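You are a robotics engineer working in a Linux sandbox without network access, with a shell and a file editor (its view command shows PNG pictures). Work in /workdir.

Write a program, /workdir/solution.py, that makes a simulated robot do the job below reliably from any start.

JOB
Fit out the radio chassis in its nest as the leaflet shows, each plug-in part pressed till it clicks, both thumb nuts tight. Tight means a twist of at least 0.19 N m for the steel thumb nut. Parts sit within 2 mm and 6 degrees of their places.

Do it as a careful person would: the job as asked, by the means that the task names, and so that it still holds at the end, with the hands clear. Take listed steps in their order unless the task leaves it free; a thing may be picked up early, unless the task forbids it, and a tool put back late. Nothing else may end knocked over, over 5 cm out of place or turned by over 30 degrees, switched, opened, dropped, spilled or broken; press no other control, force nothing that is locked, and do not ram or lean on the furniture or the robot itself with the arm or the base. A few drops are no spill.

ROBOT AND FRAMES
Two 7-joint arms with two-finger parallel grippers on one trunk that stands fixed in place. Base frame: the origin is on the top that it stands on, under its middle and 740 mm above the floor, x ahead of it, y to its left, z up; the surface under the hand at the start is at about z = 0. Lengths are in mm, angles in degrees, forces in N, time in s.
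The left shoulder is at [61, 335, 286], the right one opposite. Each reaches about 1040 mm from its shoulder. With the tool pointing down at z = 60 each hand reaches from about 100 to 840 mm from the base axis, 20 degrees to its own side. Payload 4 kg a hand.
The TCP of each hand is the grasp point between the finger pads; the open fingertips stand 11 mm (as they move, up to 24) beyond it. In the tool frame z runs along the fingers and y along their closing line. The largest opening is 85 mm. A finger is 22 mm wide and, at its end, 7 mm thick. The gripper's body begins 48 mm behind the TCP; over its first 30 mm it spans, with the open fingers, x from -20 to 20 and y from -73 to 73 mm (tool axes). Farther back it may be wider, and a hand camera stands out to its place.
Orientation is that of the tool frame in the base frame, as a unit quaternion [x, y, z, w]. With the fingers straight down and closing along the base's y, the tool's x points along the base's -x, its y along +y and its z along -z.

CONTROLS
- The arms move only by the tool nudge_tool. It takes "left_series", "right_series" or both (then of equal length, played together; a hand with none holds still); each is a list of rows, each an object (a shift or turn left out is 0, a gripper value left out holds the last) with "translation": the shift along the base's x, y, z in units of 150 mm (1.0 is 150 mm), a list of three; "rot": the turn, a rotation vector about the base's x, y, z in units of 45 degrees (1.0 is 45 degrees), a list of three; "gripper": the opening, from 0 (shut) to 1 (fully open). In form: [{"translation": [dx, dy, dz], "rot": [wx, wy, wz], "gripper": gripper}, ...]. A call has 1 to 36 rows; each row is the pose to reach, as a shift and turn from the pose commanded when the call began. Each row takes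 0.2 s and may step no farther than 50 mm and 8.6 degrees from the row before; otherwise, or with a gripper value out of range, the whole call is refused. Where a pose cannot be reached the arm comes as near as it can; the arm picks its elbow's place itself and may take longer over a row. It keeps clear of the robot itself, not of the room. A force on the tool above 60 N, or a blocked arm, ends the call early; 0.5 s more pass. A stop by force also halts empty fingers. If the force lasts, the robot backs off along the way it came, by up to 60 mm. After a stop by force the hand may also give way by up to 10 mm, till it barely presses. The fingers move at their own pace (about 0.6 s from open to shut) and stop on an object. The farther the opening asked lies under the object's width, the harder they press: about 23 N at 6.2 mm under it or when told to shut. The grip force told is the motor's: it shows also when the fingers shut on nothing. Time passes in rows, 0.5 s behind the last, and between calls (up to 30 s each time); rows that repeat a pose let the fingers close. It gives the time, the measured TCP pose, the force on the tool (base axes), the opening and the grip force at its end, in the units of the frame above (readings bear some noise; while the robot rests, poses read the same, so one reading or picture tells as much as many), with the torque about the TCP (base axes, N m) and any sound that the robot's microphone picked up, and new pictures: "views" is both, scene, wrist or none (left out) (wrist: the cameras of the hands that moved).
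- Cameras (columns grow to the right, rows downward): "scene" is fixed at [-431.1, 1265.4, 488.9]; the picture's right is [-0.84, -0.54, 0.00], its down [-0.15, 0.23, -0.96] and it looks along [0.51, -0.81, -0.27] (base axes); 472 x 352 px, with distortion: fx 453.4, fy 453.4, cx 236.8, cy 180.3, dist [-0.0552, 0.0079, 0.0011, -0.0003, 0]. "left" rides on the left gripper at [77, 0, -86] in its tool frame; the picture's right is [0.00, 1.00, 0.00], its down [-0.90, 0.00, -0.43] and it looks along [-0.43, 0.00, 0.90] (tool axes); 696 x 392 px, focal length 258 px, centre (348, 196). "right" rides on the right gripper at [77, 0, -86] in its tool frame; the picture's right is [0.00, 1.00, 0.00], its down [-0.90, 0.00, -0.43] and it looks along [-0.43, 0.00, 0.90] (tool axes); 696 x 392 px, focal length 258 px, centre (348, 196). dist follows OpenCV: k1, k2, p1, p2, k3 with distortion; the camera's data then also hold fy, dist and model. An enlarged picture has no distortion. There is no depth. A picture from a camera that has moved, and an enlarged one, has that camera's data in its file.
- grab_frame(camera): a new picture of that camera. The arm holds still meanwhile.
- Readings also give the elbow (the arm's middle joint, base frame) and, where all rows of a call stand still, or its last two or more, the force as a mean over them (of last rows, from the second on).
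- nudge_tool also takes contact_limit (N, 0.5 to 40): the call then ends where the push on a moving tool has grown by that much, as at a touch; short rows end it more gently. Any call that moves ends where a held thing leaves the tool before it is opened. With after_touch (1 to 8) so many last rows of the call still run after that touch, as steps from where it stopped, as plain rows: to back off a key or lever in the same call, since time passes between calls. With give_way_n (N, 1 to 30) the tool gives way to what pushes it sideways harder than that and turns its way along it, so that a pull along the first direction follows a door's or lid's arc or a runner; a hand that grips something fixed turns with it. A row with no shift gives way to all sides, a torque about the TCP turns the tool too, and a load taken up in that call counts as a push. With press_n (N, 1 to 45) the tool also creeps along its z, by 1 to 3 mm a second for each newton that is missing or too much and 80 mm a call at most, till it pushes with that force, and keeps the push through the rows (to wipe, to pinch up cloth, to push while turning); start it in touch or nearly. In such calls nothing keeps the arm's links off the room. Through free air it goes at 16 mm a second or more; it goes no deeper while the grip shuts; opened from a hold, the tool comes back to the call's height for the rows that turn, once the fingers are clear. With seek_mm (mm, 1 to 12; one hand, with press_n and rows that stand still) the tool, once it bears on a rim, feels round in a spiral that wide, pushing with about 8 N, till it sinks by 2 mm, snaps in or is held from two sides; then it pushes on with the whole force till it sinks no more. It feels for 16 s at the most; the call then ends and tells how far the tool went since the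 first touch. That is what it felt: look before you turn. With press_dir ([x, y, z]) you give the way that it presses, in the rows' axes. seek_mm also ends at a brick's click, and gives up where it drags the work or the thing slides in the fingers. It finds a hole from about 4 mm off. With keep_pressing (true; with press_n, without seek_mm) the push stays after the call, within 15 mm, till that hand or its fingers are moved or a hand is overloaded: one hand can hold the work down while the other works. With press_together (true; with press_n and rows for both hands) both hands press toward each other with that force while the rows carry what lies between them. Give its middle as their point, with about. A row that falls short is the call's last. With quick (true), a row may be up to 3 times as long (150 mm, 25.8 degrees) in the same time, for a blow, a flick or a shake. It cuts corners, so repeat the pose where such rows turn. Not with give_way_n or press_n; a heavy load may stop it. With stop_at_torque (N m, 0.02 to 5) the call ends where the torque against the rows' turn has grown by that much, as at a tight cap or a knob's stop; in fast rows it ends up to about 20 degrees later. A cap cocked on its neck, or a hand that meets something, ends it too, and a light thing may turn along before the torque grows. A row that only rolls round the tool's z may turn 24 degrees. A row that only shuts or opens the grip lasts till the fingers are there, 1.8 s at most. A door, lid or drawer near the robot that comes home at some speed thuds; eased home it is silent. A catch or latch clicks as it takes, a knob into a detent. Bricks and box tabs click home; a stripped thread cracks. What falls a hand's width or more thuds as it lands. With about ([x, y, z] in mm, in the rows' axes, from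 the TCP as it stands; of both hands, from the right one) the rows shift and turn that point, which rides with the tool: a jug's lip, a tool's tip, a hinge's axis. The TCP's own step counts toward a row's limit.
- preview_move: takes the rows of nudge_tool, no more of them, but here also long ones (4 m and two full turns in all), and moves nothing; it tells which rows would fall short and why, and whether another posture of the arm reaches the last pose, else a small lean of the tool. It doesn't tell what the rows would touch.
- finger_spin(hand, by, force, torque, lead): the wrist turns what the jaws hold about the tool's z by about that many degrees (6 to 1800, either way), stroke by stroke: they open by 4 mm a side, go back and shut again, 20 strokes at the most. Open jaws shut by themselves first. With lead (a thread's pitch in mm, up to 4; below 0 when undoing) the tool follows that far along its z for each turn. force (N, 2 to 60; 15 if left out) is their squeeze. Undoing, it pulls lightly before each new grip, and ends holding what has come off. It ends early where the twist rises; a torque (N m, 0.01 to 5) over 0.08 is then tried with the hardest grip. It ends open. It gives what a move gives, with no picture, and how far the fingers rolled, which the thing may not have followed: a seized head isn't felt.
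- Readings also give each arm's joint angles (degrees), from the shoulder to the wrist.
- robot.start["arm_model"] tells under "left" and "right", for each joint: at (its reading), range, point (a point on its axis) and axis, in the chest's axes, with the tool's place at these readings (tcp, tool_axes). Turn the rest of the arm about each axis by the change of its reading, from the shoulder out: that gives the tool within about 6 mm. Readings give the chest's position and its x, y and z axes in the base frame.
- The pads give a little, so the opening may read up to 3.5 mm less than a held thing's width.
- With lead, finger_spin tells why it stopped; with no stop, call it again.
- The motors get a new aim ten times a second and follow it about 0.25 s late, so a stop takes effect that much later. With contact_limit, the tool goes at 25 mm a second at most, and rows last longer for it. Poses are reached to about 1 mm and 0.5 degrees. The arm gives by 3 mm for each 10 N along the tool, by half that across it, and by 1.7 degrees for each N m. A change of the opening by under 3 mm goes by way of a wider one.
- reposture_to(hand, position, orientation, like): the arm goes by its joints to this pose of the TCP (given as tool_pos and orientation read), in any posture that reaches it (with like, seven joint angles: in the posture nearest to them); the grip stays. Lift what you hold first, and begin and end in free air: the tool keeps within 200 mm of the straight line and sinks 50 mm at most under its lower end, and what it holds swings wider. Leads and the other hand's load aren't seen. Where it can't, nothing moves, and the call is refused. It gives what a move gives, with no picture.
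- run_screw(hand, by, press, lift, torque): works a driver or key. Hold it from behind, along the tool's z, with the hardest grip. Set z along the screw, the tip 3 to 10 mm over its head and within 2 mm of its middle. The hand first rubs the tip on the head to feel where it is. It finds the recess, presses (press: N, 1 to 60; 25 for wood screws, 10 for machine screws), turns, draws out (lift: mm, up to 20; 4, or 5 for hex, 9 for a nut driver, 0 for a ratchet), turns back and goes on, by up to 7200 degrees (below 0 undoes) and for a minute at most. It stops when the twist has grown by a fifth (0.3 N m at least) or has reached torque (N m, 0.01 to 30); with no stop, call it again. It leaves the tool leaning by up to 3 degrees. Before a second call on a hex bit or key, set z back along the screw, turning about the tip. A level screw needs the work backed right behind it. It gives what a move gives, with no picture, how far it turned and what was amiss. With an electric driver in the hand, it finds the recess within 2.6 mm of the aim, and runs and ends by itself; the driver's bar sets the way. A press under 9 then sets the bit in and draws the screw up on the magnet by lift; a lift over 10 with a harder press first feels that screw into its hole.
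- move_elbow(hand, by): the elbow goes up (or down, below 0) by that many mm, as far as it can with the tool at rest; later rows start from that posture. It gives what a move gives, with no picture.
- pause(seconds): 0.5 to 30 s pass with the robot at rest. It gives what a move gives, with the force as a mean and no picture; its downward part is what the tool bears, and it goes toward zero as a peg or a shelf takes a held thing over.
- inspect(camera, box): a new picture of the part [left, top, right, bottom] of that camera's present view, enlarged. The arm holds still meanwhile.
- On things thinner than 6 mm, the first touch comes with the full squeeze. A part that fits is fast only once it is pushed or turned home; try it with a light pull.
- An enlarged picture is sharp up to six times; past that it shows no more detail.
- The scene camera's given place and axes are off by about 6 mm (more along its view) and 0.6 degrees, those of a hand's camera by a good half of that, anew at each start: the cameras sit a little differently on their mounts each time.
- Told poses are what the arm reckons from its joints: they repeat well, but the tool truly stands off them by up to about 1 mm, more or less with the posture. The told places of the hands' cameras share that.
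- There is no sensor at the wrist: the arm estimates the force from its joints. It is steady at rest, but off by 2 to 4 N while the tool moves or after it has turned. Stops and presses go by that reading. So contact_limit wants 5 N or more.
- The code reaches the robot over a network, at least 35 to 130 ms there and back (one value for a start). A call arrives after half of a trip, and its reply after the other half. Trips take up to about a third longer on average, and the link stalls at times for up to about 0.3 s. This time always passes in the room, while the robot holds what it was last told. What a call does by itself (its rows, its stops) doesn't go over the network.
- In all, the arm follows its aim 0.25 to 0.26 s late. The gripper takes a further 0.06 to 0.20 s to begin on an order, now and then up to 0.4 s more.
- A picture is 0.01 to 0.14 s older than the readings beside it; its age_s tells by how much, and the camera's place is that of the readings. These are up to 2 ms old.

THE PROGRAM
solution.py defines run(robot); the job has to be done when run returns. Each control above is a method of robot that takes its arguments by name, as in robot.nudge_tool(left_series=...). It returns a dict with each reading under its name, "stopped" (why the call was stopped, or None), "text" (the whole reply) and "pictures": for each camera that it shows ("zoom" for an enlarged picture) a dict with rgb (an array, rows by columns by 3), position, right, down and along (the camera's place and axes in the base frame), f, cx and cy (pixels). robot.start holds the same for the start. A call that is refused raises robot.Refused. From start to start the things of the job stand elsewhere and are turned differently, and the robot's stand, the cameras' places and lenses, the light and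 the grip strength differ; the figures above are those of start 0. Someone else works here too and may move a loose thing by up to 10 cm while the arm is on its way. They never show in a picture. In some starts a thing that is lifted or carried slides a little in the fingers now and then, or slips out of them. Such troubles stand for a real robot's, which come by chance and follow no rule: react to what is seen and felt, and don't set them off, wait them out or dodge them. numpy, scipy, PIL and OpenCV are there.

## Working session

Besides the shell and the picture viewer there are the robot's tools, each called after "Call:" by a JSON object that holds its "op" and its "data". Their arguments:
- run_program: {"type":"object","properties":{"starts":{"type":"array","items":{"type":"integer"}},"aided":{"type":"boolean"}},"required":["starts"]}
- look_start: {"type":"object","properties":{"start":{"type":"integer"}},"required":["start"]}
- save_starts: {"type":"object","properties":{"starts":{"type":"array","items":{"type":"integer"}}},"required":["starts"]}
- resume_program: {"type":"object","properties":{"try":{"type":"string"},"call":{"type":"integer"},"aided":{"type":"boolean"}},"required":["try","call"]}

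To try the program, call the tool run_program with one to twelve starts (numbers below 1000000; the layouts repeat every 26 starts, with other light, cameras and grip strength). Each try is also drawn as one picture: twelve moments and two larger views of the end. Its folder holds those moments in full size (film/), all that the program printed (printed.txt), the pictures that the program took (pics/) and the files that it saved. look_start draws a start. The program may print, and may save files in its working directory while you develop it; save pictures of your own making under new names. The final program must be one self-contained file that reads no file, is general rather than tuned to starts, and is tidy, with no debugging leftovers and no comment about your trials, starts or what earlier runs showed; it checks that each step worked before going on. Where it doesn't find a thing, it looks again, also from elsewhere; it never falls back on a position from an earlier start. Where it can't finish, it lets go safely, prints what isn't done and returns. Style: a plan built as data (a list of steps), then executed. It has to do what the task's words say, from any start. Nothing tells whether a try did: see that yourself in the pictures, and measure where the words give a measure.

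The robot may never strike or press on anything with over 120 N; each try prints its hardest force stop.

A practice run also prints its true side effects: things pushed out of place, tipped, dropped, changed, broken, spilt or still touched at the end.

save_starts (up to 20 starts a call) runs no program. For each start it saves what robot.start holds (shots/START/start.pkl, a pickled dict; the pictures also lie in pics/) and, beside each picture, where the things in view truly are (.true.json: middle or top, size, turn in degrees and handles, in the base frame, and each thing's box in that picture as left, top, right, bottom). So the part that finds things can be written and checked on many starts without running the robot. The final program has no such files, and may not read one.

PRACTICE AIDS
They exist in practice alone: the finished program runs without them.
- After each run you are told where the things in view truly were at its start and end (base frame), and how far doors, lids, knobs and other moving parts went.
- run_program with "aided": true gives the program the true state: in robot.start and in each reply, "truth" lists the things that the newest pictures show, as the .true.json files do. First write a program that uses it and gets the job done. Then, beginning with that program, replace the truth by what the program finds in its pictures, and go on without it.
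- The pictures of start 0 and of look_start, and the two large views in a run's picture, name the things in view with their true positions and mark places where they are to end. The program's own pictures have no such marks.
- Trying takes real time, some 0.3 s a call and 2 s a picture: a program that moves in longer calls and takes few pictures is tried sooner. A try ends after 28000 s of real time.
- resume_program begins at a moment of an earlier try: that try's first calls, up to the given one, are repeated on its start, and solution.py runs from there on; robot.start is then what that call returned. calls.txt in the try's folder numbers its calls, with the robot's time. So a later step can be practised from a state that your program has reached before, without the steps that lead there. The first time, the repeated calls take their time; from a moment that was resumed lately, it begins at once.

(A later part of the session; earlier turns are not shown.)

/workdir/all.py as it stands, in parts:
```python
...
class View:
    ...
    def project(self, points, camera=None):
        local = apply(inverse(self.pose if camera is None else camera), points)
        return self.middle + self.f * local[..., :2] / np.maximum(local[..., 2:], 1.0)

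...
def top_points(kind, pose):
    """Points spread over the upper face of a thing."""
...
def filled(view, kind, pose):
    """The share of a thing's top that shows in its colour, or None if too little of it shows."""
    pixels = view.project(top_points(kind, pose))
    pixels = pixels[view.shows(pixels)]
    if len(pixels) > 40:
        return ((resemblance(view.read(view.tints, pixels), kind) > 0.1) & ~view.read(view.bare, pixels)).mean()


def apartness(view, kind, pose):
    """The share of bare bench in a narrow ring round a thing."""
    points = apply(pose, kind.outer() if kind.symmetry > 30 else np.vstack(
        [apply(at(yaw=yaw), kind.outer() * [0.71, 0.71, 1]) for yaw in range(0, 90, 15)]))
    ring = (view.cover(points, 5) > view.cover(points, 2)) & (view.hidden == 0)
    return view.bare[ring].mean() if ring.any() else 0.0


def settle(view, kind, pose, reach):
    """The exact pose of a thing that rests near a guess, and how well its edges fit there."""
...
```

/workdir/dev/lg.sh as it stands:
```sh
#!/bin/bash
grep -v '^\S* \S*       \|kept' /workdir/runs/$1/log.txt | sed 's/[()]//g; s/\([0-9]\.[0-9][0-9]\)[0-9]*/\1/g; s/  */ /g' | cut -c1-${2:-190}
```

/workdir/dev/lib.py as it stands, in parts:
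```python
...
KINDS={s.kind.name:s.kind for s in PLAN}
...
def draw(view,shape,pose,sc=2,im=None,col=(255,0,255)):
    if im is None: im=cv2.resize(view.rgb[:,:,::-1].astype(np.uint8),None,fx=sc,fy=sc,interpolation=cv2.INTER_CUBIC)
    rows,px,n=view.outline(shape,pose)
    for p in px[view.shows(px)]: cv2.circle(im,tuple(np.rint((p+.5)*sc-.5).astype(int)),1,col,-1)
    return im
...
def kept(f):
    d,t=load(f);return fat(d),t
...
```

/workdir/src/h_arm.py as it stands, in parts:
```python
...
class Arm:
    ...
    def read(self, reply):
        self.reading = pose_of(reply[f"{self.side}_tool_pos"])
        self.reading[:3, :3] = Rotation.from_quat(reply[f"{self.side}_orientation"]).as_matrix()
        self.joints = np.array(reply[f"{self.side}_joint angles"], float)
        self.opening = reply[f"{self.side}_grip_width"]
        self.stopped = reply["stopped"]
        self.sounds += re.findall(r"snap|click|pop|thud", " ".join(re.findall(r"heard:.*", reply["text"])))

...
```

```bash
cd /workdir; dev/lg.sh 020_start0 | head -150; ls runs/020_start0 | head -100; cat dev/mock.py
```

```text
[7 #4] identify [277.2 208. 10. ] ['chassis', 0.61]
[7 #4] scan [] [347.22 153.22] [609.51 208.37]
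[31 #16] calibrate [-1.55 -0.25 0.17 -2.91 -1.13 -2.75 -0.1 0.15 -0.11] 0.83
[31 #16] chassis [291.19 159.54 0. ] -89.84 [-0.37, 3.82]
[73 #30] calibrate [ 0.28 2.21 -0.23 -2.58 -0.96 1.92 0. 0.24 -0.04] 0.82
[73 #30] chassis [293.4 159.27 0. ] -90.07 [3.95, -0.36]
[78 #34] identify [270.12 357.89 10. ] ['green main board', 0.66]
[78 #35] identify [362.1 -27.99 10. ] ['grey speaker connector', 0.12, 'silver tuner', 0.19, 'white spacer', 0.09, 'hold-down bridge', 0.82, 'steel thumb nut', 0.11]
[78 #36] identify [87.44 65.04 10. ] ['grey speaker connector', 0.14, 'black heat sink', 0.5]
[78 #37] identify [297.54 432.48 10. ] ['grey speaker connector', 0.06, 'white spacer', 0.09]
[78 #38] identify [162.84 7.8 10. ] ['grey speaker connector', 0.25, 'silver tuner', 0.73, 'white spacer', 0.18, 'steel thumb nut', 0.09]
[78 #39] identify [284.37 28.41 10. ] ['blue wireless module', 0.87]
[78 #40] identify [50.56 -2.01 10. ] ['grey speaker connector', 0.28, 'white spacer', 0.15]
[78 #41] identify [487.59 458.26 10. ] ['brown power connector', 0.44]
[78 #42] identify [ 177.29 -110.63 10. ] ['grey speaker connector', 0.05, 'orange relay', 0.77]
[78 #43] identify [329.75 544.59 10. ] ['yellow phone connector', 0.61, 'gold shield can', 0.03]
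[78 #44] identify [583.89 478.56 10. ] ['grey speaker connector', 0.58, 'white spacer', 0.17, 'steel thumb nut', 0.06]
[78 #45] identify [437.12 191.03 10. ] ['white spacer', 0.98, 'steel thumb nut', 0.06]
[78 #46] identify [435.74 317.04 10. ] ['white spacer', 0.95, 'steel thumb nut', 0.06]
[78 #47] identify [444.68 88.49 10. ] ['steel thumb nut', 0.62]
[78 #47] scan ['gold shield can', 'orange relay', 'green blade fuse', 'red blade fuse', 'steel thumb nut'] [350.22 160.16] [614.26 206.33]
[94 #51] identify [ 295.48 -259.43 10. ] []
[94 #52] identify [ 147.17 -348.13 10. ] ['gold shield can', 0.73]
[94 #53] identify [ 504.18 -305.82 10. ] ['orange relay', 0.77]
[94 #54] identify [491.13 -73.63 10. ] ['steel thumb nut', 0.74]
[94 #55] identify [ 485.96 -197.7 10. ] ['red blade fuse', 0.73]
[94 #56] identify [ 182.31 -299.19 10. ] []
[94 #56] scan ['green blade fuse'] [349.38 160.04] [614.27 206.3 ]
[108 #61] scan ['green blade fuse'] [347.62 159.83] [614.27 206.31]
[117 #65] scan ['green blade fuse'] [347.71 160.06] [613.9 206.45]
[122 #68] scan ['green blade fuse'] [348.26 160.61] [614.15 207.05]
[132 #73] identify [ 174.42 -301.88 10. ] ['green blade fuse', 0.1]
[132 #73] scan ['green blade fuse'] [347.56 160.3 ] [613.84 207.05]
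[141 #77] identify [ 183.91 -296.97 10. ] ['green blade fuse', 0.08]
[141 #78] identify [196.04 381.4 10. ] []
[141 #78] scan ['green blade fuse'] [347.2 160.13] [613.55 210.44]
[154 #84] scan ['green blade fuse'] [346.29 160.03] [613.59 210.58]
[160 #88] scan ['green blade fuse'] [346.23 159.95] [611.89 207.47]
[171 #93] identify [ 175.87 -295.62 10. ] ['green blade fuse', 0.75]
[171 #93] scan [] [346.15 159.75] [611.36 207.35]
[171 #93] STEP board onto the studs, red ring over the red pin left pitch 8 cost 13 final True [276.54 348.83 12.86]
[179 #96] hover green main board 0.85 0.75 [-0.47 0.29 -0.67] 0.22
[190 #103] in hand green main board [-0.26 0.1 0.2 -0.04 -0.12 0.07] 0.89
[200 #108] thread on 0, 0 0.1 [-0.21 0.32]
[202 #111] board seated [ 0.14 0.64 20.55] [ 0.02 -0.13 0. ] 0.74
[202 #111] STEP brown power connector into its socket left pitch 0 cost 2 final True [483.2 456.46 0. ]
[207 #114] hover brown power connector 0.86 0.54 [-0.37 0.94 0. ] 0.01
[217 #121] in hand brown power connector [-1.66 0.16 1.36 0.02 4.27 0.1 ] 0.72
[217 #121] board [-0.76 -0.17 0.21] 0.84
[223 #124] plug 0, 0 9 3.4 [0.24 0.27] []
[226 #125] plug 0, 0 14 2.2 [0.24 0.17] []
[228 #126] plug 0, 0 19 -0.4 [0.19 0.32] ['snap']
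[231 #129] seated brown power connector ['snap']
[231 #129] STEP grey speaker connector into its socket left pitch 10 cost 10 final False [579.09 476.44 0. ]
[242 #133] hover grey speaker connector 0.78 0.75 [-0.91 1.39 0. ] 0.24
[253 #140] in hand grey speaker connector [-4.8 0.12 5.76 -0.07 7.09 0.04] 0.76
[259 #143] set down -3.49
[262 #145] STEP grey speaker connector into its socket left pitch 0 cost 3 final True [442.96 142.82 0. ]
[267 #148] hover grey speaker connector 0.27 0.69 [ 0.52 -0.27 0. ] 0.13
[267 #148] TROUBLE the grey speaker connector is no longer where it was
[272 #153] identify [299.77 386.54 10. ] ['grey speaker connector', 0.03]
[272 #154] identify [ 295.01 -255.33 10. ] ['grey speaker connector', 0.11]
[272 #155] identify [440.31 144.74 10. ] ['grey speaker connector', 0.69]
[272 #155] scan [] [346.21 159.69] [611.63 206.94]
[272 #155] STEP grey speaker connector into its socket left pitch 0 cost 2 final True [443.38 146.29 0. ]
[278 #158] hover grey speaker connector 0.89 0.83 [0.18 0.26 0. ] 0.02
[290 #165] in hand grey speaker connector [-2.13 -0.16 1.84 0.08 1.68 -0.07] 0.77
[290 #165] board [-0.44 -0.05 0.13] 0.95
[296 #168] plug 0, 0 9 3.5 [-0.88 -0.19] []
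[298 #169] plug 0, 0 14 1.7 [-0.63 -0.04] []
[301 #170] plug 0, 0 19 -1.6 [-0.73 -0.04] ['snap']
[304 #173] seated grey speaker connector ['snap']
[304 #173] STEP yellow phone connector into its socket left pitch 0 cost 3 final True [326.74 541.35 0. ]
[310 #176] hover yellow phone connector 0.88 0.83 [-0.95 0.85 0. ] 0.14
[322 #183] in hand yellow phone connector [-2.97 0.1 2.99 -0. 2.19 0.02] 0.81
[322 #183] board [-0.1 -0.06 0.09] 0.98
[328 #186] plug 0, 0 9 1.5 [1.64 0.29] []
[331 #187] plug 0, 0 14 -2.7 [1.88 0.25] ['snap']
[334 #190] seated yellow phone connector ['snap']
[334 #190] STEP silver tuner into its socket right pitch 0 cost 3 final True [164.68 18.1 0. ]
[347 #194] hover silver tuner 0.80 1.0 [-2.46 -0.99 0. ] 0.35
[358 #201] in hand silver tuner [-0.63 0.4 1.16 0.23 -1.05 0.28] 0.91
[358 #201] board [0.39 0.21 0.48] 0.72
[366 #204] plug 0, 0 9 -0.1 [0.3 0.41] ['snap']
[368 #207] seated silver tuner ['snap']
[368 #207] STEP blue wireless module into its socket right pitch 0 cost 2 final True [281.36 36.17 0. ]
[373 #210] hover blue wireless module 0.92 1.0 [-2.6 -0.16 0. ] 0.19
[384 #217] in hand blue wireless module [-1.31 -0.04 2. 0.08 -0.67 -0.08] 0.93
[384 #217] board [ 0.15 -0.03 0.09] 0.71
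[390 #220] plug 0, 0 9 1.7 [-0.28 0.28] []
[393 #221] plug 0, 0 14 -1.8 [-0.26 0.54] ['snap']
[396 #224] seated blue wireless module ['snap']
[396 #224] STEP gold shield can into its socket left pitch 20 cost 18 final False [ 145.74 -345.92 0. ]
[411 #229] hover gold shield can 0.83 0.96 [-0.71 -0.67 0. ] 0.11
[425 #235] in hand gold shield can [-3.63 -0.11 4.76 -0.11 -1.89 0.21] 0.85
[432 #239] set down -4.07
[435 #241] STEP gold shield can into its socket right pitch 0 cost 3 final True [143. 163.32 0. ]
[448 #246] hover gold shield can 0.21 0.71 [-2.02 0.71 0. ] 0.12
[448 #246] TROUBLE the gold shield can is no longer where it was
[453 #251] identify [144.2 158.62 10. ] ['gold shield can', 0.76]
[453 #251] scan [] [346.29 159.67] [611.72 207.19]
[453 #251] STEP gold shield can into its socket right pitch 0 cost 2 final True [141.77 158.1 0. ]
[458 #254] hover gold shield can 0.72 0.88 [-0.55 -0.04 0. ] 0.20
[471 #261] in hand gold shield can [-1.81 0.12 2.82 0.04 -1.96 -0.04] 0.81
[471 #261] board [-0.61 -0.29 0.26] 0.97
[480 #265] plug 0, 0 9 -2.7 [1.15 0.12] ['snap']
[482 #268] seated gold shield can ['snap']
[482 #268] STEP black heat sink into its socket right pitch 10 cost 12 final False [85.78 65.34 0. ]
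[488 #271] hover black heat sink 0.62 0.60 [-2.43 -0.75 0. ] 0.17
[495 #275] TROUBLE the fingers did not close on the black heat sink
[497 #276] STEP black heat sink into its socket right pitch 10 cost 12 final False [83.35 64.59 0. ]
[499 #279] hover black heat sink 0.0 0.0 [0. 0. 0.] 4.40e-15
[499 #279] TROUBLE the black heat sink is no longer where it was
[505 #284] identify [152.36 121.02 10. ] ['black heat sink', 0.7]
[505 #284] scan [] [346.34 159.67] [611.72 207.18]
[505 #284] STEP black heat sink into its socket right pitch 0 cost 3 final True [153.74 121.96 0. ]
[514 #287] hover black heat sink 0.65 0.81 [-0.01 0.07 0. ] 0.00
[525 #294] in hand black heat sink [-0.63 0.27 2. -0.23 -1.03 0.1 ] 0.69
[525 #294] board [-0.93 -0.09 0.34] 0.58
[531 #297] plug 0, 0 9 3.3 [-0.83 0.18] []
[534 #298] plug 0, 0 14 -2.1 [-1.19 0.13] ['snap']
[537 #301] seated black heat sink ['snap']
[537 #301] STEP orange relay into its socket right pitch 0 cost 3 final True [ 500.3 -302.3 0. ]
[543 #304] hover orange relay 0.87 1.0 [-1.91 1.33 0. ] 0.21
[554 #311] in hand orange relay [ 3.49 -0.04 -3.89 -0.04 -6.44 0.05] 0.90
[554 #311] board [-0.85 -0.68 0.07] 0.85
[560 #314] plug 0, 0 9 7.1 [-0.17 -0.27] []
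[565 #317] plug 0, 0 9 7.1 [-0.11 -0.43] []
[570 #320] plug 0.8, 0 9 6.8 [ 0.38 -0.23] []
[575 #323] plug -0.8, 0 9 6.6 [-0.47 -0.08] []
[580 #326] plug 0, 0.7 9 6.5 [-0.07 0.03] []
[585 #329] plug 0, -0.7 9 6.5 [ 0.53 -0.67] []
[591 #332] plug 1.6, 0 9 6.1 [ 0.68 -0.33] []
[596 #335] plug -1.6, 0 9 6.0 [-0.57 -0.37] []
[596 #335] TROUBLE the orange relay does not click into its socket
[596 #335] Traceback most recent call last:
 File "solution.py", line 1396, in do
 getattrself, step.actionarm, step, inverseself.chassis.pose @ transfer.goal
 ~~~~~~~~~~~~~~~~~~~~~~~~~~^^^^^^^^^^^^^^^^^^^^^^^^^^^^^^^^^^^^^^^^^^^^^^^^^^^^^^^
 File "solution.py", line 1537, in plug
 raise Troublef"the {kind.name} does not click into its socket"
<run_path>.Trouble: the orange relay does not click into its socket

During handling of the above exception, another exception occurred:

Traceback most recent call last:
 File "solution.py", line 1652, in run
 try: MAINProxyrobot
 File "solution.py", line 1602, in run
 job.dostep
001_blob.pkl
002_blob.pkl
003_blob.pkl
004_blob.pkl
005_blob.pkl
006_blob.pkl
007_blob.pkl
008_blob.pkl
009_blob.pkl
010_blob.pkl
011_blob.pkl
012_blob.pkl
013_blob.pkl
014_blob.pkl
015_blob.pkl
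016_blob.pkl
017_blob.pkl
018_blob.pkl
019_blob.pkl
020_blob.pkl
021_blob.pkl
022_blob.pkl
023_blob.pkl
024_blob.pkl
025_blob.pkl
026_room.pkl
027_hover.pkl
028_held.pkl
029_hover.pkl
030_held.pkl
031_seated.pkl
032_hover.pkl
033_held.pkl
034_hover.pkl
035_blob.pkl
036_blob.pkl
037_blob.pkl
038_hover.pkl
039_held.pkl
040_seated.pkl
041_hover.pkl
042_held.pkl
043_seated.pkl
044_hover.pkl
045_held.pkl
046_seated.pkl
047_hover.pkl
048_held.pkl
049_seated.pkl
050_hover.pkl
051_held.pkl
052_hover.pkl
053_blob.pkl
054_hover.pkl
055_held.pkl
056_seated.pkl
057_hover.pkl
058_hover.pkl
059_blob.pkl
060_hover.pkl
061_held.pkl
062_seated.pkl
063_hover.pkl
064_held.pkl
calls.txt
film
film.png
log.txt
pics
printed.txt
solution.py
"""A crude stand-in robot, to shake out programming errors."""
import sys,os
src=open('/workdir/solution.py').read();exec(compile(src,'/workdir/solution.py','exec'))
import json,glob
KINDS={s.kind.name:s.kind for s in PLAN};KINDS['chassis']=CHASSIS
BEN=np.array([172,158,128.]);rng=np.random.default_rng(0)
def rgb_of(t):
    b=tint_of(BEN)+t;g=b[2]-(b[0]+b[1])/3;return np.clip(np.exp([g+b[0],g,g+b[1]])-8,0,255)
class Refused(Exception): pass
class Mock:
    Refused=Refused
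    def __init__(s,start,room=None):
        s.start=pickle.load(open(f'/workdir/shots/{start}/start.pkl','rb'));s.t=0
        s.B,s.L=pickle.load(open('/workdir/dev/rooms.pkl','rb'))[start]
        s.q={h:np.array(s.start[h+'_joint angles']) for h in SHOULDER};s.T={h:links(h,s.q[h])[2][0] for h in SHOULDER};s.w={h:85. for h in SHOULDER};s.held={h:None for h in SHOULDER}
        for h in SHOULDER: s.start[h+'_tool_pos']=s.T[h][:3,3].tolist()
        s.ch=s.B@at(-60,0,0,-90);s.things=[Thing(CHASSIS,s.ch)];seen=[]
        if room: s.things=[Thing(KINDS[n],p) for n,p in room];s.ch=s.things[0].pose
        else:
          for c in('scene','left','right'):
            for t in json.load(open(f'/workdir/shots/{start}/pics/000_{c}.true.json'))['things']:
                if t['name'] in KINDS and t['centre'] not in seen: seen.append(t['centre']);s.things.append(Thing(KINDS[t['name']],at(*t['centre'][:2],12 if t['name']==BOARD.name and t['centre'][2]>20 else 0,t['yaw'])))
          for k in set(x.kind for x in PLAN):
            while sum(t.kind is k for t in s.things)<sum(x.kind is k for x in PLAN):
                p=s.B@at(rng.uniform(-250,130),rng.uniform(-450,450),0,rng.uniform(0,360));r=Room(s.B,s.L);r.things=s.things
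                if Space(r.solids()[1:]).distance(p[:3,3]+5*Z)>k.size[0]/2+25 and min(np.linalg.norm(p[:2,3]-x[:2]) for x in SHOULDER.values())<650: s.things.append(Thing(k,p))
        s.spun={};s.calls=0;s.events={}
    def reply(s,stopped=None,text=''):
        s.calls+=1
        if s.calls in s.events: s.events[s.calls](s)
        r=dict(stopped=stopped,text=text,t=s.t)
        for h in SHOULDER:
            r.update({h+'_tool_pos':s.T[h][:3,3].round(1).tolist(),h+'_orientation':Rotation.from_matrix(s.T[h][:3,:3]).as_quat(),h+'_joint angles':s.q[h],h+'_grip_width':round(s.w[h],1),h+'_contact_force':[0,0,0]})
        return r
    def set(s,h,T,q=None):
        s.T[h]=T
        if q is None:
            c=[j for j in(joints_for(h,T,sw) for sw in range(-60,61,10)) if j is not None];q=min(c,key=lambda j:abs(j-s.q[h])[:6].max()) if c else s.q[h]
        s.q[h]=q
        if s.held[h]: s.held[h][0].pose=T@s.held[h][1]
    def reposture_to(s,hand,position,orientation,like):
        T=pose_of(position);T[:3,:3]=Rotation.from_quat(orientation).as_matrix();s.t+=1.5+abs(np.array(like)-s.q[hand]).max()/16;s.set(hand,T,np.array(like));return s.reply()
    def pause(s,seconds): s.t+=seconds;return s.reply()
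    def floor(s,th):
        p=(inverse(s.ch)@th.pose)[:3,3]
        for st in PLAN:
            if st.kind is th.kind and np.hypot(*(p-st.place)[:2])<1.2: return st.place[2]+(6.6 if st.kind is NUT else 0)
        return (30 if abs(p[:2]).max()<70 else 0)+th.pose[2,3]-apply(th.pose,th.kind.outer())[:,2].min()
    def nudge_tool(s,left_series=None,right_series=None,contact_limit=None,**k):
        h='left' if left_series else 'right';rows=left_series or right_series;T0=s.T[h];s.t+=.7+.2*len(rows);prev=np.zeros(3);assert len(rows)<=36;text=''
        for r in rows:
            d=np.array(r.get('translation',[0,0,0]))*150;assert np.linalg.norm(d-prev)<=50;prev=d
            T=pose_of(turn=np.array(r.get('rot',[0,0,0]))*45)@T0;T[:3,3]=T0[:3,3]+d;s.set(h,T,s.q[h])
            if s.held[h] and contact_limit:
                th=s.held[h][0];f=s.floor(th)
                if th.pose[2,3]<f: s.set(h,shifted(T,(f-th.pose[2,3])*Z));return s.reply('touch','heard: snap' if f==SOCKET_LEVEL and th.kind is not SPACER else '')
            if 'gripper' in r:
                g=r['gripper']*85;assert 0<=g<=85
                if g>s.w[h]: s.held[h]=None
                s.w[h]=g
                for th in s.things[1:]:
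                    x,y,l,w,lo,hi=th.kind.blocks[-1];c=apply(inverse(T)@th.pose,corners((x-l/2,y-w/2,lo),(x+l/2,y+w/2,hi)))
                    if g==0 and c[:,0].min()<5 and c[:,0].max()>-5 and abs(c[:,1].mean())<6 and c[:,2].min()<22 and c[:,2].max()>10:
                        s.w[h]=w if th.kind.symmetry==30 else np.ptp(c[:,1]);s.held[h]=th,at(0,-c[:,1].mean())@inverse(T)@th.pose
        s.set(h,T);return s.reply()
    def finger_spin(s,hand,by,force,torque,lead):
        th=min((t for t in s.things if t.kind is NUT),key=lambda t:gap(t.pose,s.T[hand])[0]);s.held[hand]=None;s.w[hand]=33
        d=min(by/360*1.05,th.pose[2,3]-NUT_LEVEL);th.pose=shifted(th.pose,-d*Z);s.t+=d*29;s.set(hand,shifted(s.T[hand],-.65*d*Z))
        return s.reply(text='the twist at the wrist rose to the torque asked for' if th.pose[2,3]<NUT_LEVEL+.01 else '')
    def grab_frame(s,camera): return {'pictures':{camera:s.render(camera,257.7,348,196)}}
    def inspect(s,camera,box):
        l,t,r,b=box;assert 0<=l<r<=696 and 0<=t<b<=392;k=min(696/(r-l),392/(b-t))
        return {'pictures':{'zoom':s.render(camera,257.7*k,348+(348-(l+r)/2)*k,196+(196-(t+b)/2)*k)}}
    def render(s,h,f,cx,cy):
        C=s.T[h]@CAMERA;p=dict(rgb=np.zeros((392,696,3),np.uint8),right=C[:3,0],down=C[:3,1],along=C[:3,2],position=C[:3,3],f=f,cx=cx,cy=cy)
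        v=View(p);im=np.full((392,696,3),150,np.uint8)
        def fill(P,col):
            if ((P-v.eye)@C[:3,2]).min()>10 and abs(v.project(P)).max()<1e4: cv2.fillConvexPoly(im,cv2.convexHull(np.rint(v.project(P)*16).astype(np.int32)),[float(c) for c in col],cv2.LINE_8,4)
            else: im[v.cover(P,0)>0]=col
        fill(apply(s.B,corners((-400,-600,0),(400,600,0))),BEN)
        bl=[]
        for th in s.things:
            for i,b in enumerate(th.kind.blocks): bl.append((th,b,i))
        def key(e): th,b,i=e;return (apply(th.pose,(0,0,b[5]))[2] if th.kind in(CHASSIS,BOARD) and i==0 else 100+apply(th.pose,(0,0,b[4]))[2])
        for th,b,i in sorted(bl,key=key):
            if np.linalg.norm(th.pose[:3,3]-v.eye)>900: continue
            so=block_solid(th.pose,*b);P=apply(so.pose,corners(-np.array(so.half),so.half));col=rgb_of(th.kind.tint)*(1 if i==0 else 1.15 if th.kind is not BOARD else 2)
            if th.kind.symmetry==30:
                ring=np.array([apply(th.pose@at(yaw=a),[(b[2]/2*(.936 if th.kind is NUT else 1),0,z) for z in(b[4]+7*(th.kind is NUT),b[5])]) for a in range(0,360,10)])
                fill(ring.reshape(-1,3),col*.75);fill(ring[:,1],col);fill(np.array([apply(th.pose@at(yaw=a),(3.3,0,b[5])) for a in range(0,360,10)]),col*.3)
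            else:
                for ax in range(3):
                    for sg in(1,-1):
                        n=sg*so.pose[:3,ax];F=P[(P-so.pose[:3,3])@n>0]
                        if (v.eye-F[0])@n>0: fill(F,np.clip(col*(1 if n[2]>.7 else .62+.15*abs(n[0])),0,255))
            if th.kind in(CHASSIS,BOARD,BRIDGE) and i==0:
                if th.kind is CHASSIS:
                    for r,c in(((0,0,178,150,25,25),.75),((0,0,172.6,144.1,14,14),1.15)): fill(block_solid(th.pose,*r).points(),np.clip(col*c,0,255))
                    for x,y in((77,60),(-77,60),(77,-60),(-77,-60),(0,45),(0,-45),(0,0)): fill(np.array([apply(th.pose@at(x,y,0,a),(5,0,20)) for a in range(0,360,20)]),col*.7)
                    fill(apply(th.pose,RED_PIN+corners((-2,-2,0),(2,2,0))),(200,30,30))
                if th.kind is BOARD:
                    for k,x,y in SOCKETS:
                        fill(block_solid(th.pose,x,y,k.size[0]+5.8,k.size[1]+5.8,k.rim+1.6,k.rim+1.6).points(),(220,220,220));fill(block_solid(th.pose,x,y,k.size[0]+1,k.size[1]+1,k.rim+1.6,k.rim+1.6).points(),col)
        fill(apply(s.L,LEAFLET_SHEET),(215,212,200))
        p['rgb']=np.clip(cv2.GaussianBlur(im,(0,0),.7)+rng.normal(0,1.5,im.shape),0,255).astype(np.uint8);s.t+=0;return p
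    def report(s):
        bad=[st.title for st in PLAN if not any(t.kind is st.kind and np.linalg.norm((inverse(s.ch)@t.pose)[:3,3]-st.place)<1.5 for t in s.things)];print('not in place:',bad)
if __name__=='__main__':
    for a in sys.argv[1:]:
        d=f'/tmp/mock_{a.replace("/","_")}';os.system(f'rm -rf {d}; mkdir -p {d}')
        if a.isdigit(): m=Mock(int(a))
        else:
            r=pickle.load(open(glob.glob(f'/workdir/runs/{a}/*room.pkl')[0],'rb'));r=r if len(r)>2 else r[0];m=Mock(int(a.split('start')[1])%26,r[2]);m.B,m.L=r[0],r[1]
        os.chdir(d);print('==',a);run(m);m.report()
```

```bash
cd /workdir/dev; cat > h1.py <<'EOF'
from lib import *
ims=[]
for f in sorted(glob.glob('/workdir/runs/020_start0/*held.pkl'))[1:]:
    (v,name,ap,held,op),_=kept(f)
    k=KINDS[name]
    im=draw(v,k.shape,ap@held,sc=1)
    ims.append(im);print(f[-12:],name,op,held[:3,3],im.shape)
h=max(i.shape[0] for i in ims);w=max(i.shape[1] for i in ims)
ims=[cv2.copyMakeBorder(i,0,h-i.shape[0],0,w-i.shape[1],0) for i in ims]
while len(ims)%3: ims.append(ims[0]*0)
cv2.imwrite('/workdir/pics/m.png',np.vstack([np.hstack(ims[i:i+3]) for i in range(0,len(ims),3)]))
EOF
python3 h1.py; grep -n -A14 'STEP orange relay' ../runs/020_start0/log.txt | cut -c1-220
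```

```text
030_held.pkl brown power connector 14.1 [ 0.2   0.   34.04] (392, 696, 3)
033_held.pkl grey speaker connector 28.1 [ 2.9   0.   33.07] (392, 696, 3)
039_held.pkl grey speaker connector 14.1 [-0.13  0.   34.11] (392, 696, 3)
042_held.pkl yellow phone connector 14.1 [ 0.14  0.   33.84] (392, 696, 3)
045_held.pkl silver tuner 12.9 [ 0.07  0.   39.4 ] (392, 696, 3)
048_held.pkl blue wireless module 13.3 [ 0.09  0.   40.04] (392, 696, 3)
051_held.pkl gold shield can 25.8 [ 4.06  0.   30.73] (392, 696, 3)
055_held.pkl gold shield can 22.0 [ 0.26  0.   31.27] (392, 696, 3)
061_held.pkl black heat sink 20.1 [-0.02  0.   35.95] (392, 696, 3)
064_held.pkl orange relay 14.8 [-0.    0.   34.16] (392, 696, 3)
380:[537 #301] STEP orange relay into its socket right pitch 0 cost 3 final True [ 500.3 -302.3    0. ]
381-[541 #302]       r repos [  4  32   0 104   0  44 -24] -> [501.0, -302.3, 109.2] w 25.8 F [2.4, 0.9, 1.5] [  4  32   0 104   0  44 -24] 
382-[543 #303]       r nudge [0 0 0] g=27 lim=None -> [500.9, -302.3, 109.1] w 27.4 F [2.4, 0.6, 1.6] 
383-[543 #304] hover orange relay 0.8700149433952854 1.0 [-1.91  1.33  0.  ] 0.2104642428840433
384-[543 #304]    kept 063_hover
385-[544 #305]       r nudge [ -1.93   1.24 -52.98] g=-1 lim=None -> [499.0, -300.5, 55.8] w 27.4 F [-0.9, -1.1, 1.2] 
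386-[547 #306]       r nudge [  0.   0. -22.] g=-1 lim=7 -> [498.9, -300.9, 33.9] w 27.4 F [0.2, 1.0, 0.1] 
387-[548 #307]       r nudge [0 0 0] g=0 lim=None -> [498.9, -300.9, 33.9] w 14.8 F [0.1, 1.1, 0.1] 
388-[550 #308]       r nudge [ 0.  0. 95.] g=-1 lim=None -> [499.0, -301.3, 129.2] w 14.8 F [-0.7, 1.1, 0.3] 
389-[553 #309]       r repos [69 37  0 89  0 54 21] -> [246.8, 143.8, 128.9] w 14.8 F [1.5, -0.3, -1.0] [68 37 -1 89  1 54 21] 
390-[554 #310]       r nudge [ -2.14  -0.04 -38.22] g=-1 lim=None -> [244.6, 142.9, 90.6] w 14.8 F [1.5, 0.3, 0.4] 
391-[554 #311] in hand orange relay [ 3.49 -0.04 -3.89 -0.04 -6.44  0.05] 0.9092960252743036
392-[554 #311]    kept 064_held
393-[554 #311] board [-0.85 -0.68  0.07] 0.855473413400108
394-[556 #312]       r nudge [ -0.18  -4.08 -29.81] g=-1 lim=None -> [245.1, 139.5, 61.9] w 14.8 F [0.6, 0.9, 0.8] 
```

View /workdir/pics/m.png

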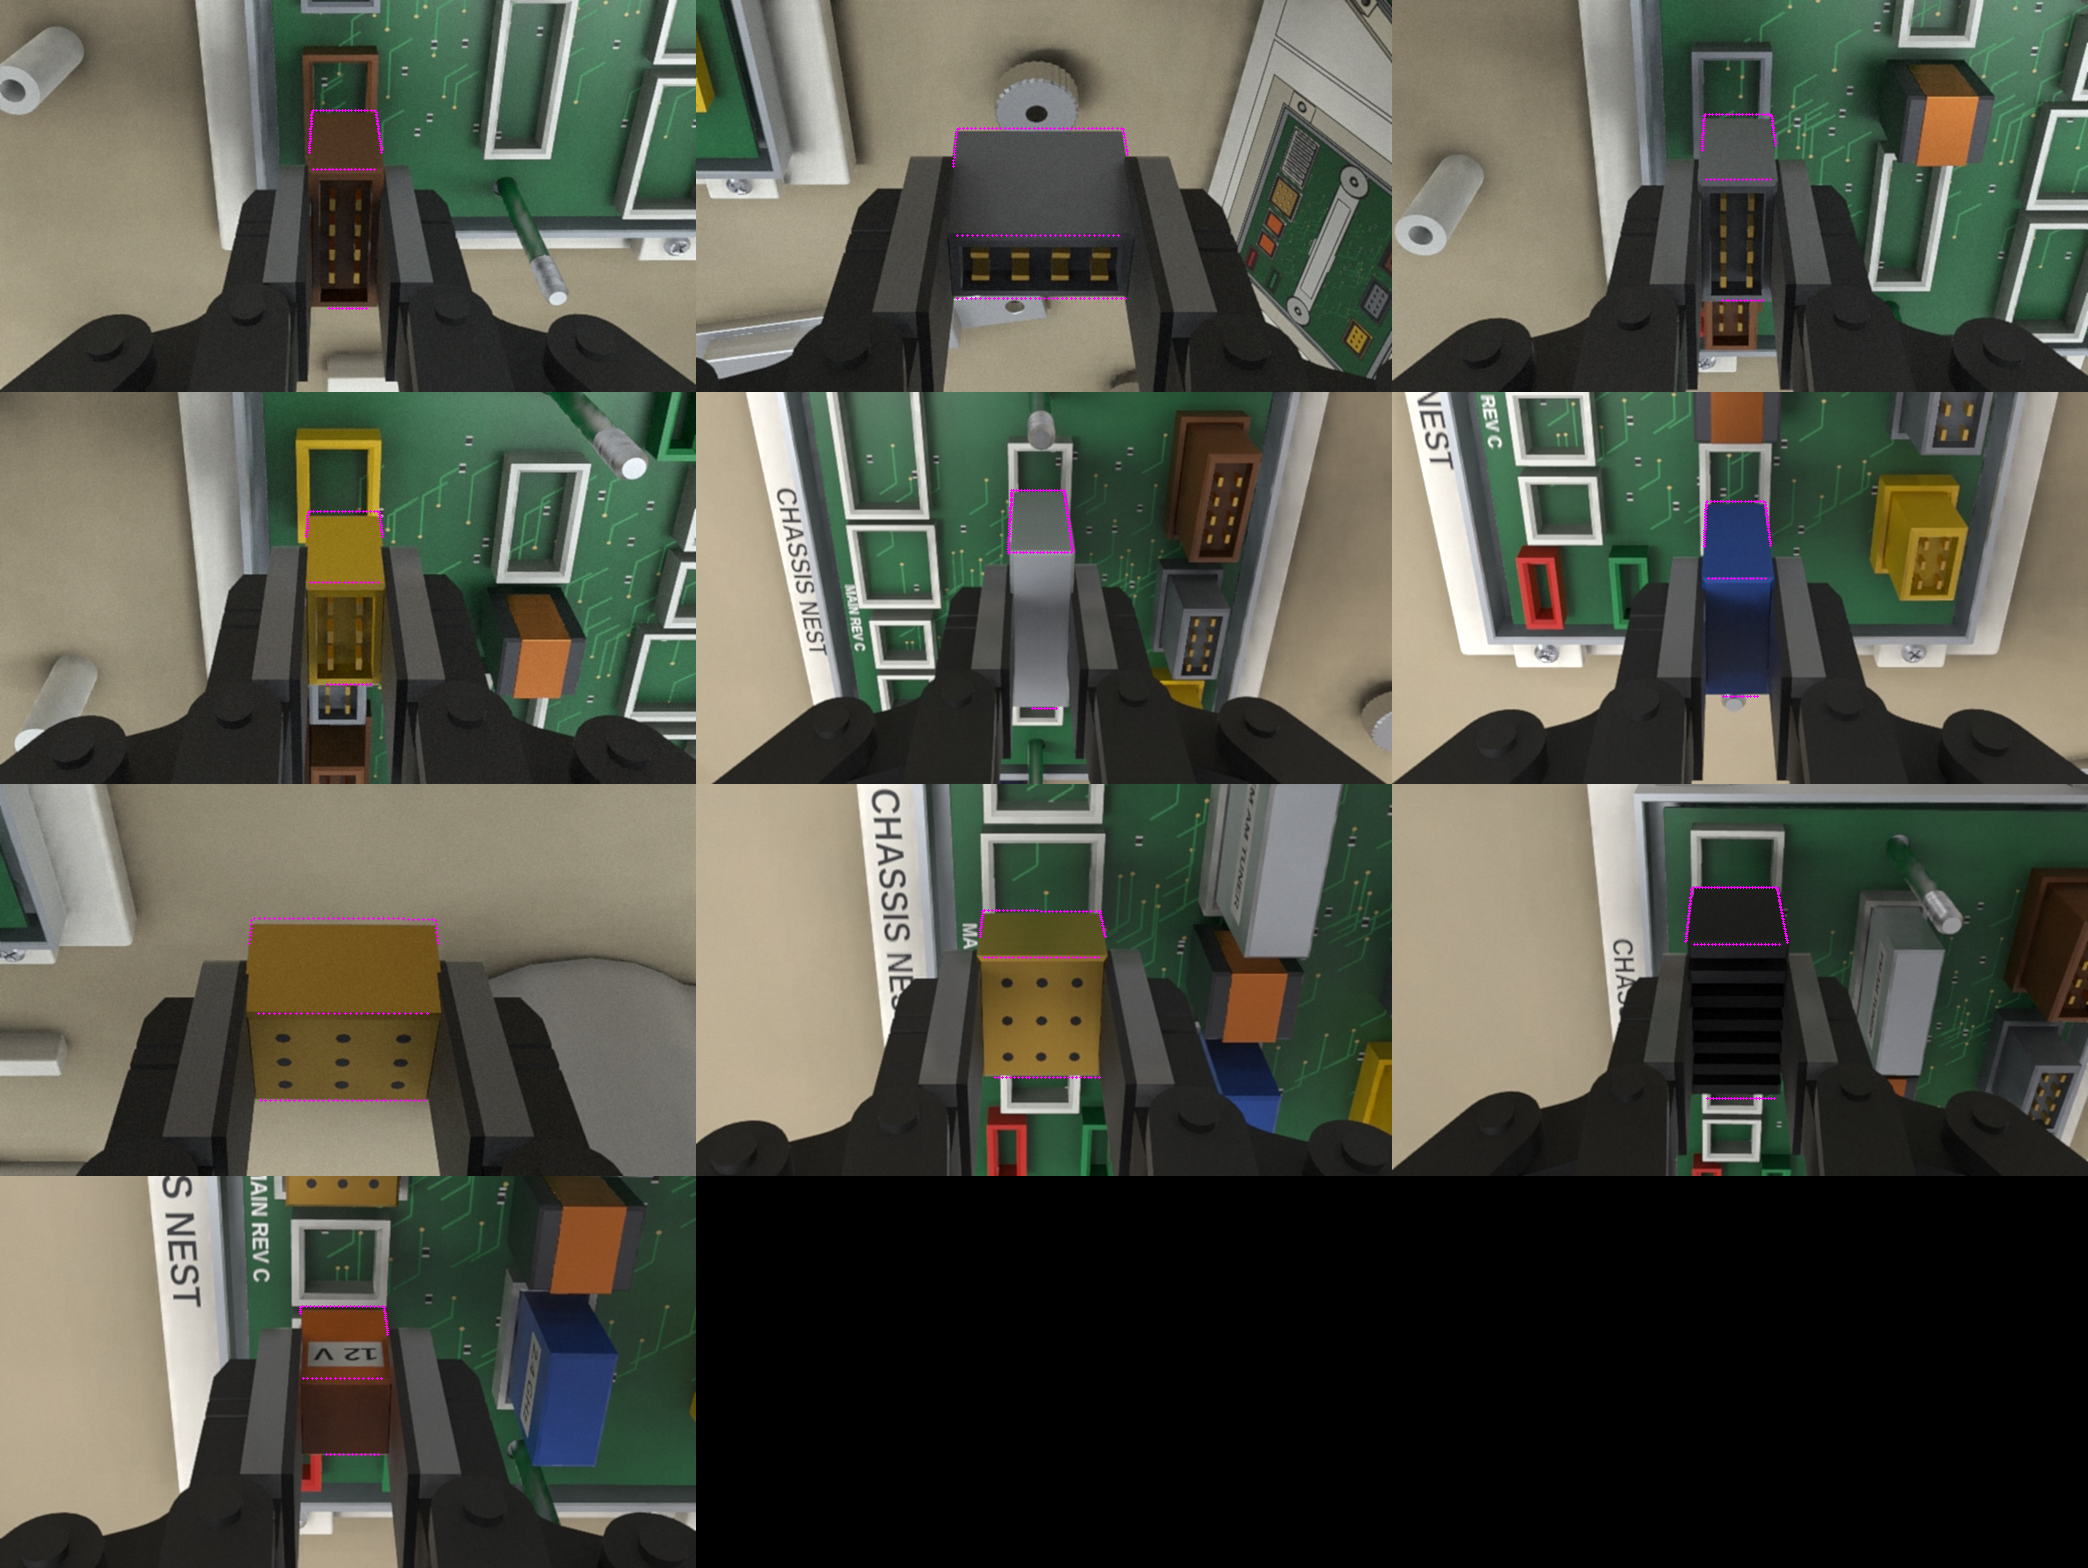

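```bash
cd /workdir/dev; cat > b1.py <<'EOF'
from lib import *
ims=[]
for n in sys.argv[2:]:
    (v,layer,res),_=kept(glob.glob(f'/workdir/runs/{sys.argv[1]}/{n}_blob.pkl')[0])
    s,p,name=max(res,key=lambda r:r[0])
    im=v.rgb[:,:,::-1].astype(np.uint8).copy()
    if p is not None: im=draw(v,KINDS[name].shape,p,sc=1)
    cs,_=cv2.findContours((layer&~v.bare).astype(np.uint8),cv2.RETR_LIST,cv2.CHAIN_APPROX_NONE);cv2.drawContours(im,cs,-1,(0,255,255),1)
    im[v.hidden>0]//=2
    px=np.argwhere(layer&~v.bare)[:,::-1]
    print(n,name,round(s,2),'median tint',np.median(v.read(v.tints,px),0), None if p is None else (settle(v,KINDS[name],p,1)[1],filled(v,KINDS[name],p),apartness(v,KINDS[name],p), np.median(v.read(v.tints,v.project(top_points(KINDS[name],p))),0)))
    ims.append(im)
while len(ims)%3: ims.append(ims[0]*0)
cv2.imwrite('/workdir/pics/m.png',np.vstack([np.hstack(ims[i:i+3]) for i in range(0,len(ims),3)]))
EOF
python3 b1.py 020_start0 020 021 022 023 025 009
```

```text
020 red blade fuse 0.73 median tint [ 0.73  0.03 -0.52] (np.float64(0.7822487890540873), np.float64(0.9382716049382716), np.float64(1.0), array([ 0.99,  0.1 , -0.54], dtype=float32))
021 green blade fuse 0.01 median tint [-0.79 -0.3  -0.55] (np.float64(0.20287573025324446), np.float64(0.07407407407407407), np.float64(0.8831836411907587), array([-0.71, -0.28, -0.53], dtype=float32))
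022 green blade fuse 0.1 median tint [-0.52 -0.29 -0.9 ] (np.float64(0.31495209600903207), np.float64(0.41975308641975306), np.float64(0.7736583217091256), array([-0.52, -0.29, -0.81], dtype=float32))
023 green blade fuse 0.08 median tint [-0.74 -0.31 -0.61] (np.float64(0.3268156441487085), np.float64(0.24691358024691357), np.float64(0.9469291338582677), array([-0.79, -0.31, -0.55], dtype=float32))
025 green blade fuse 0.75 median tint [-0.47 -0.22 -0.6 ] (np.float64(0.8779765080255718), np.float64(0.8888888888888888), np.float64(0.9594392738136275), array([-0.65, -0.21, -0.36], dtype=float32))
009 brown power connector 0.44 median tint [ 0.31 -0.23 -0.92] (np.float64(0.7808956254565008), np.float64(0.5679012345679012), np.float64(1.0), array([ 0.31, -0.19, -0.9 ], dtype=float32))
```

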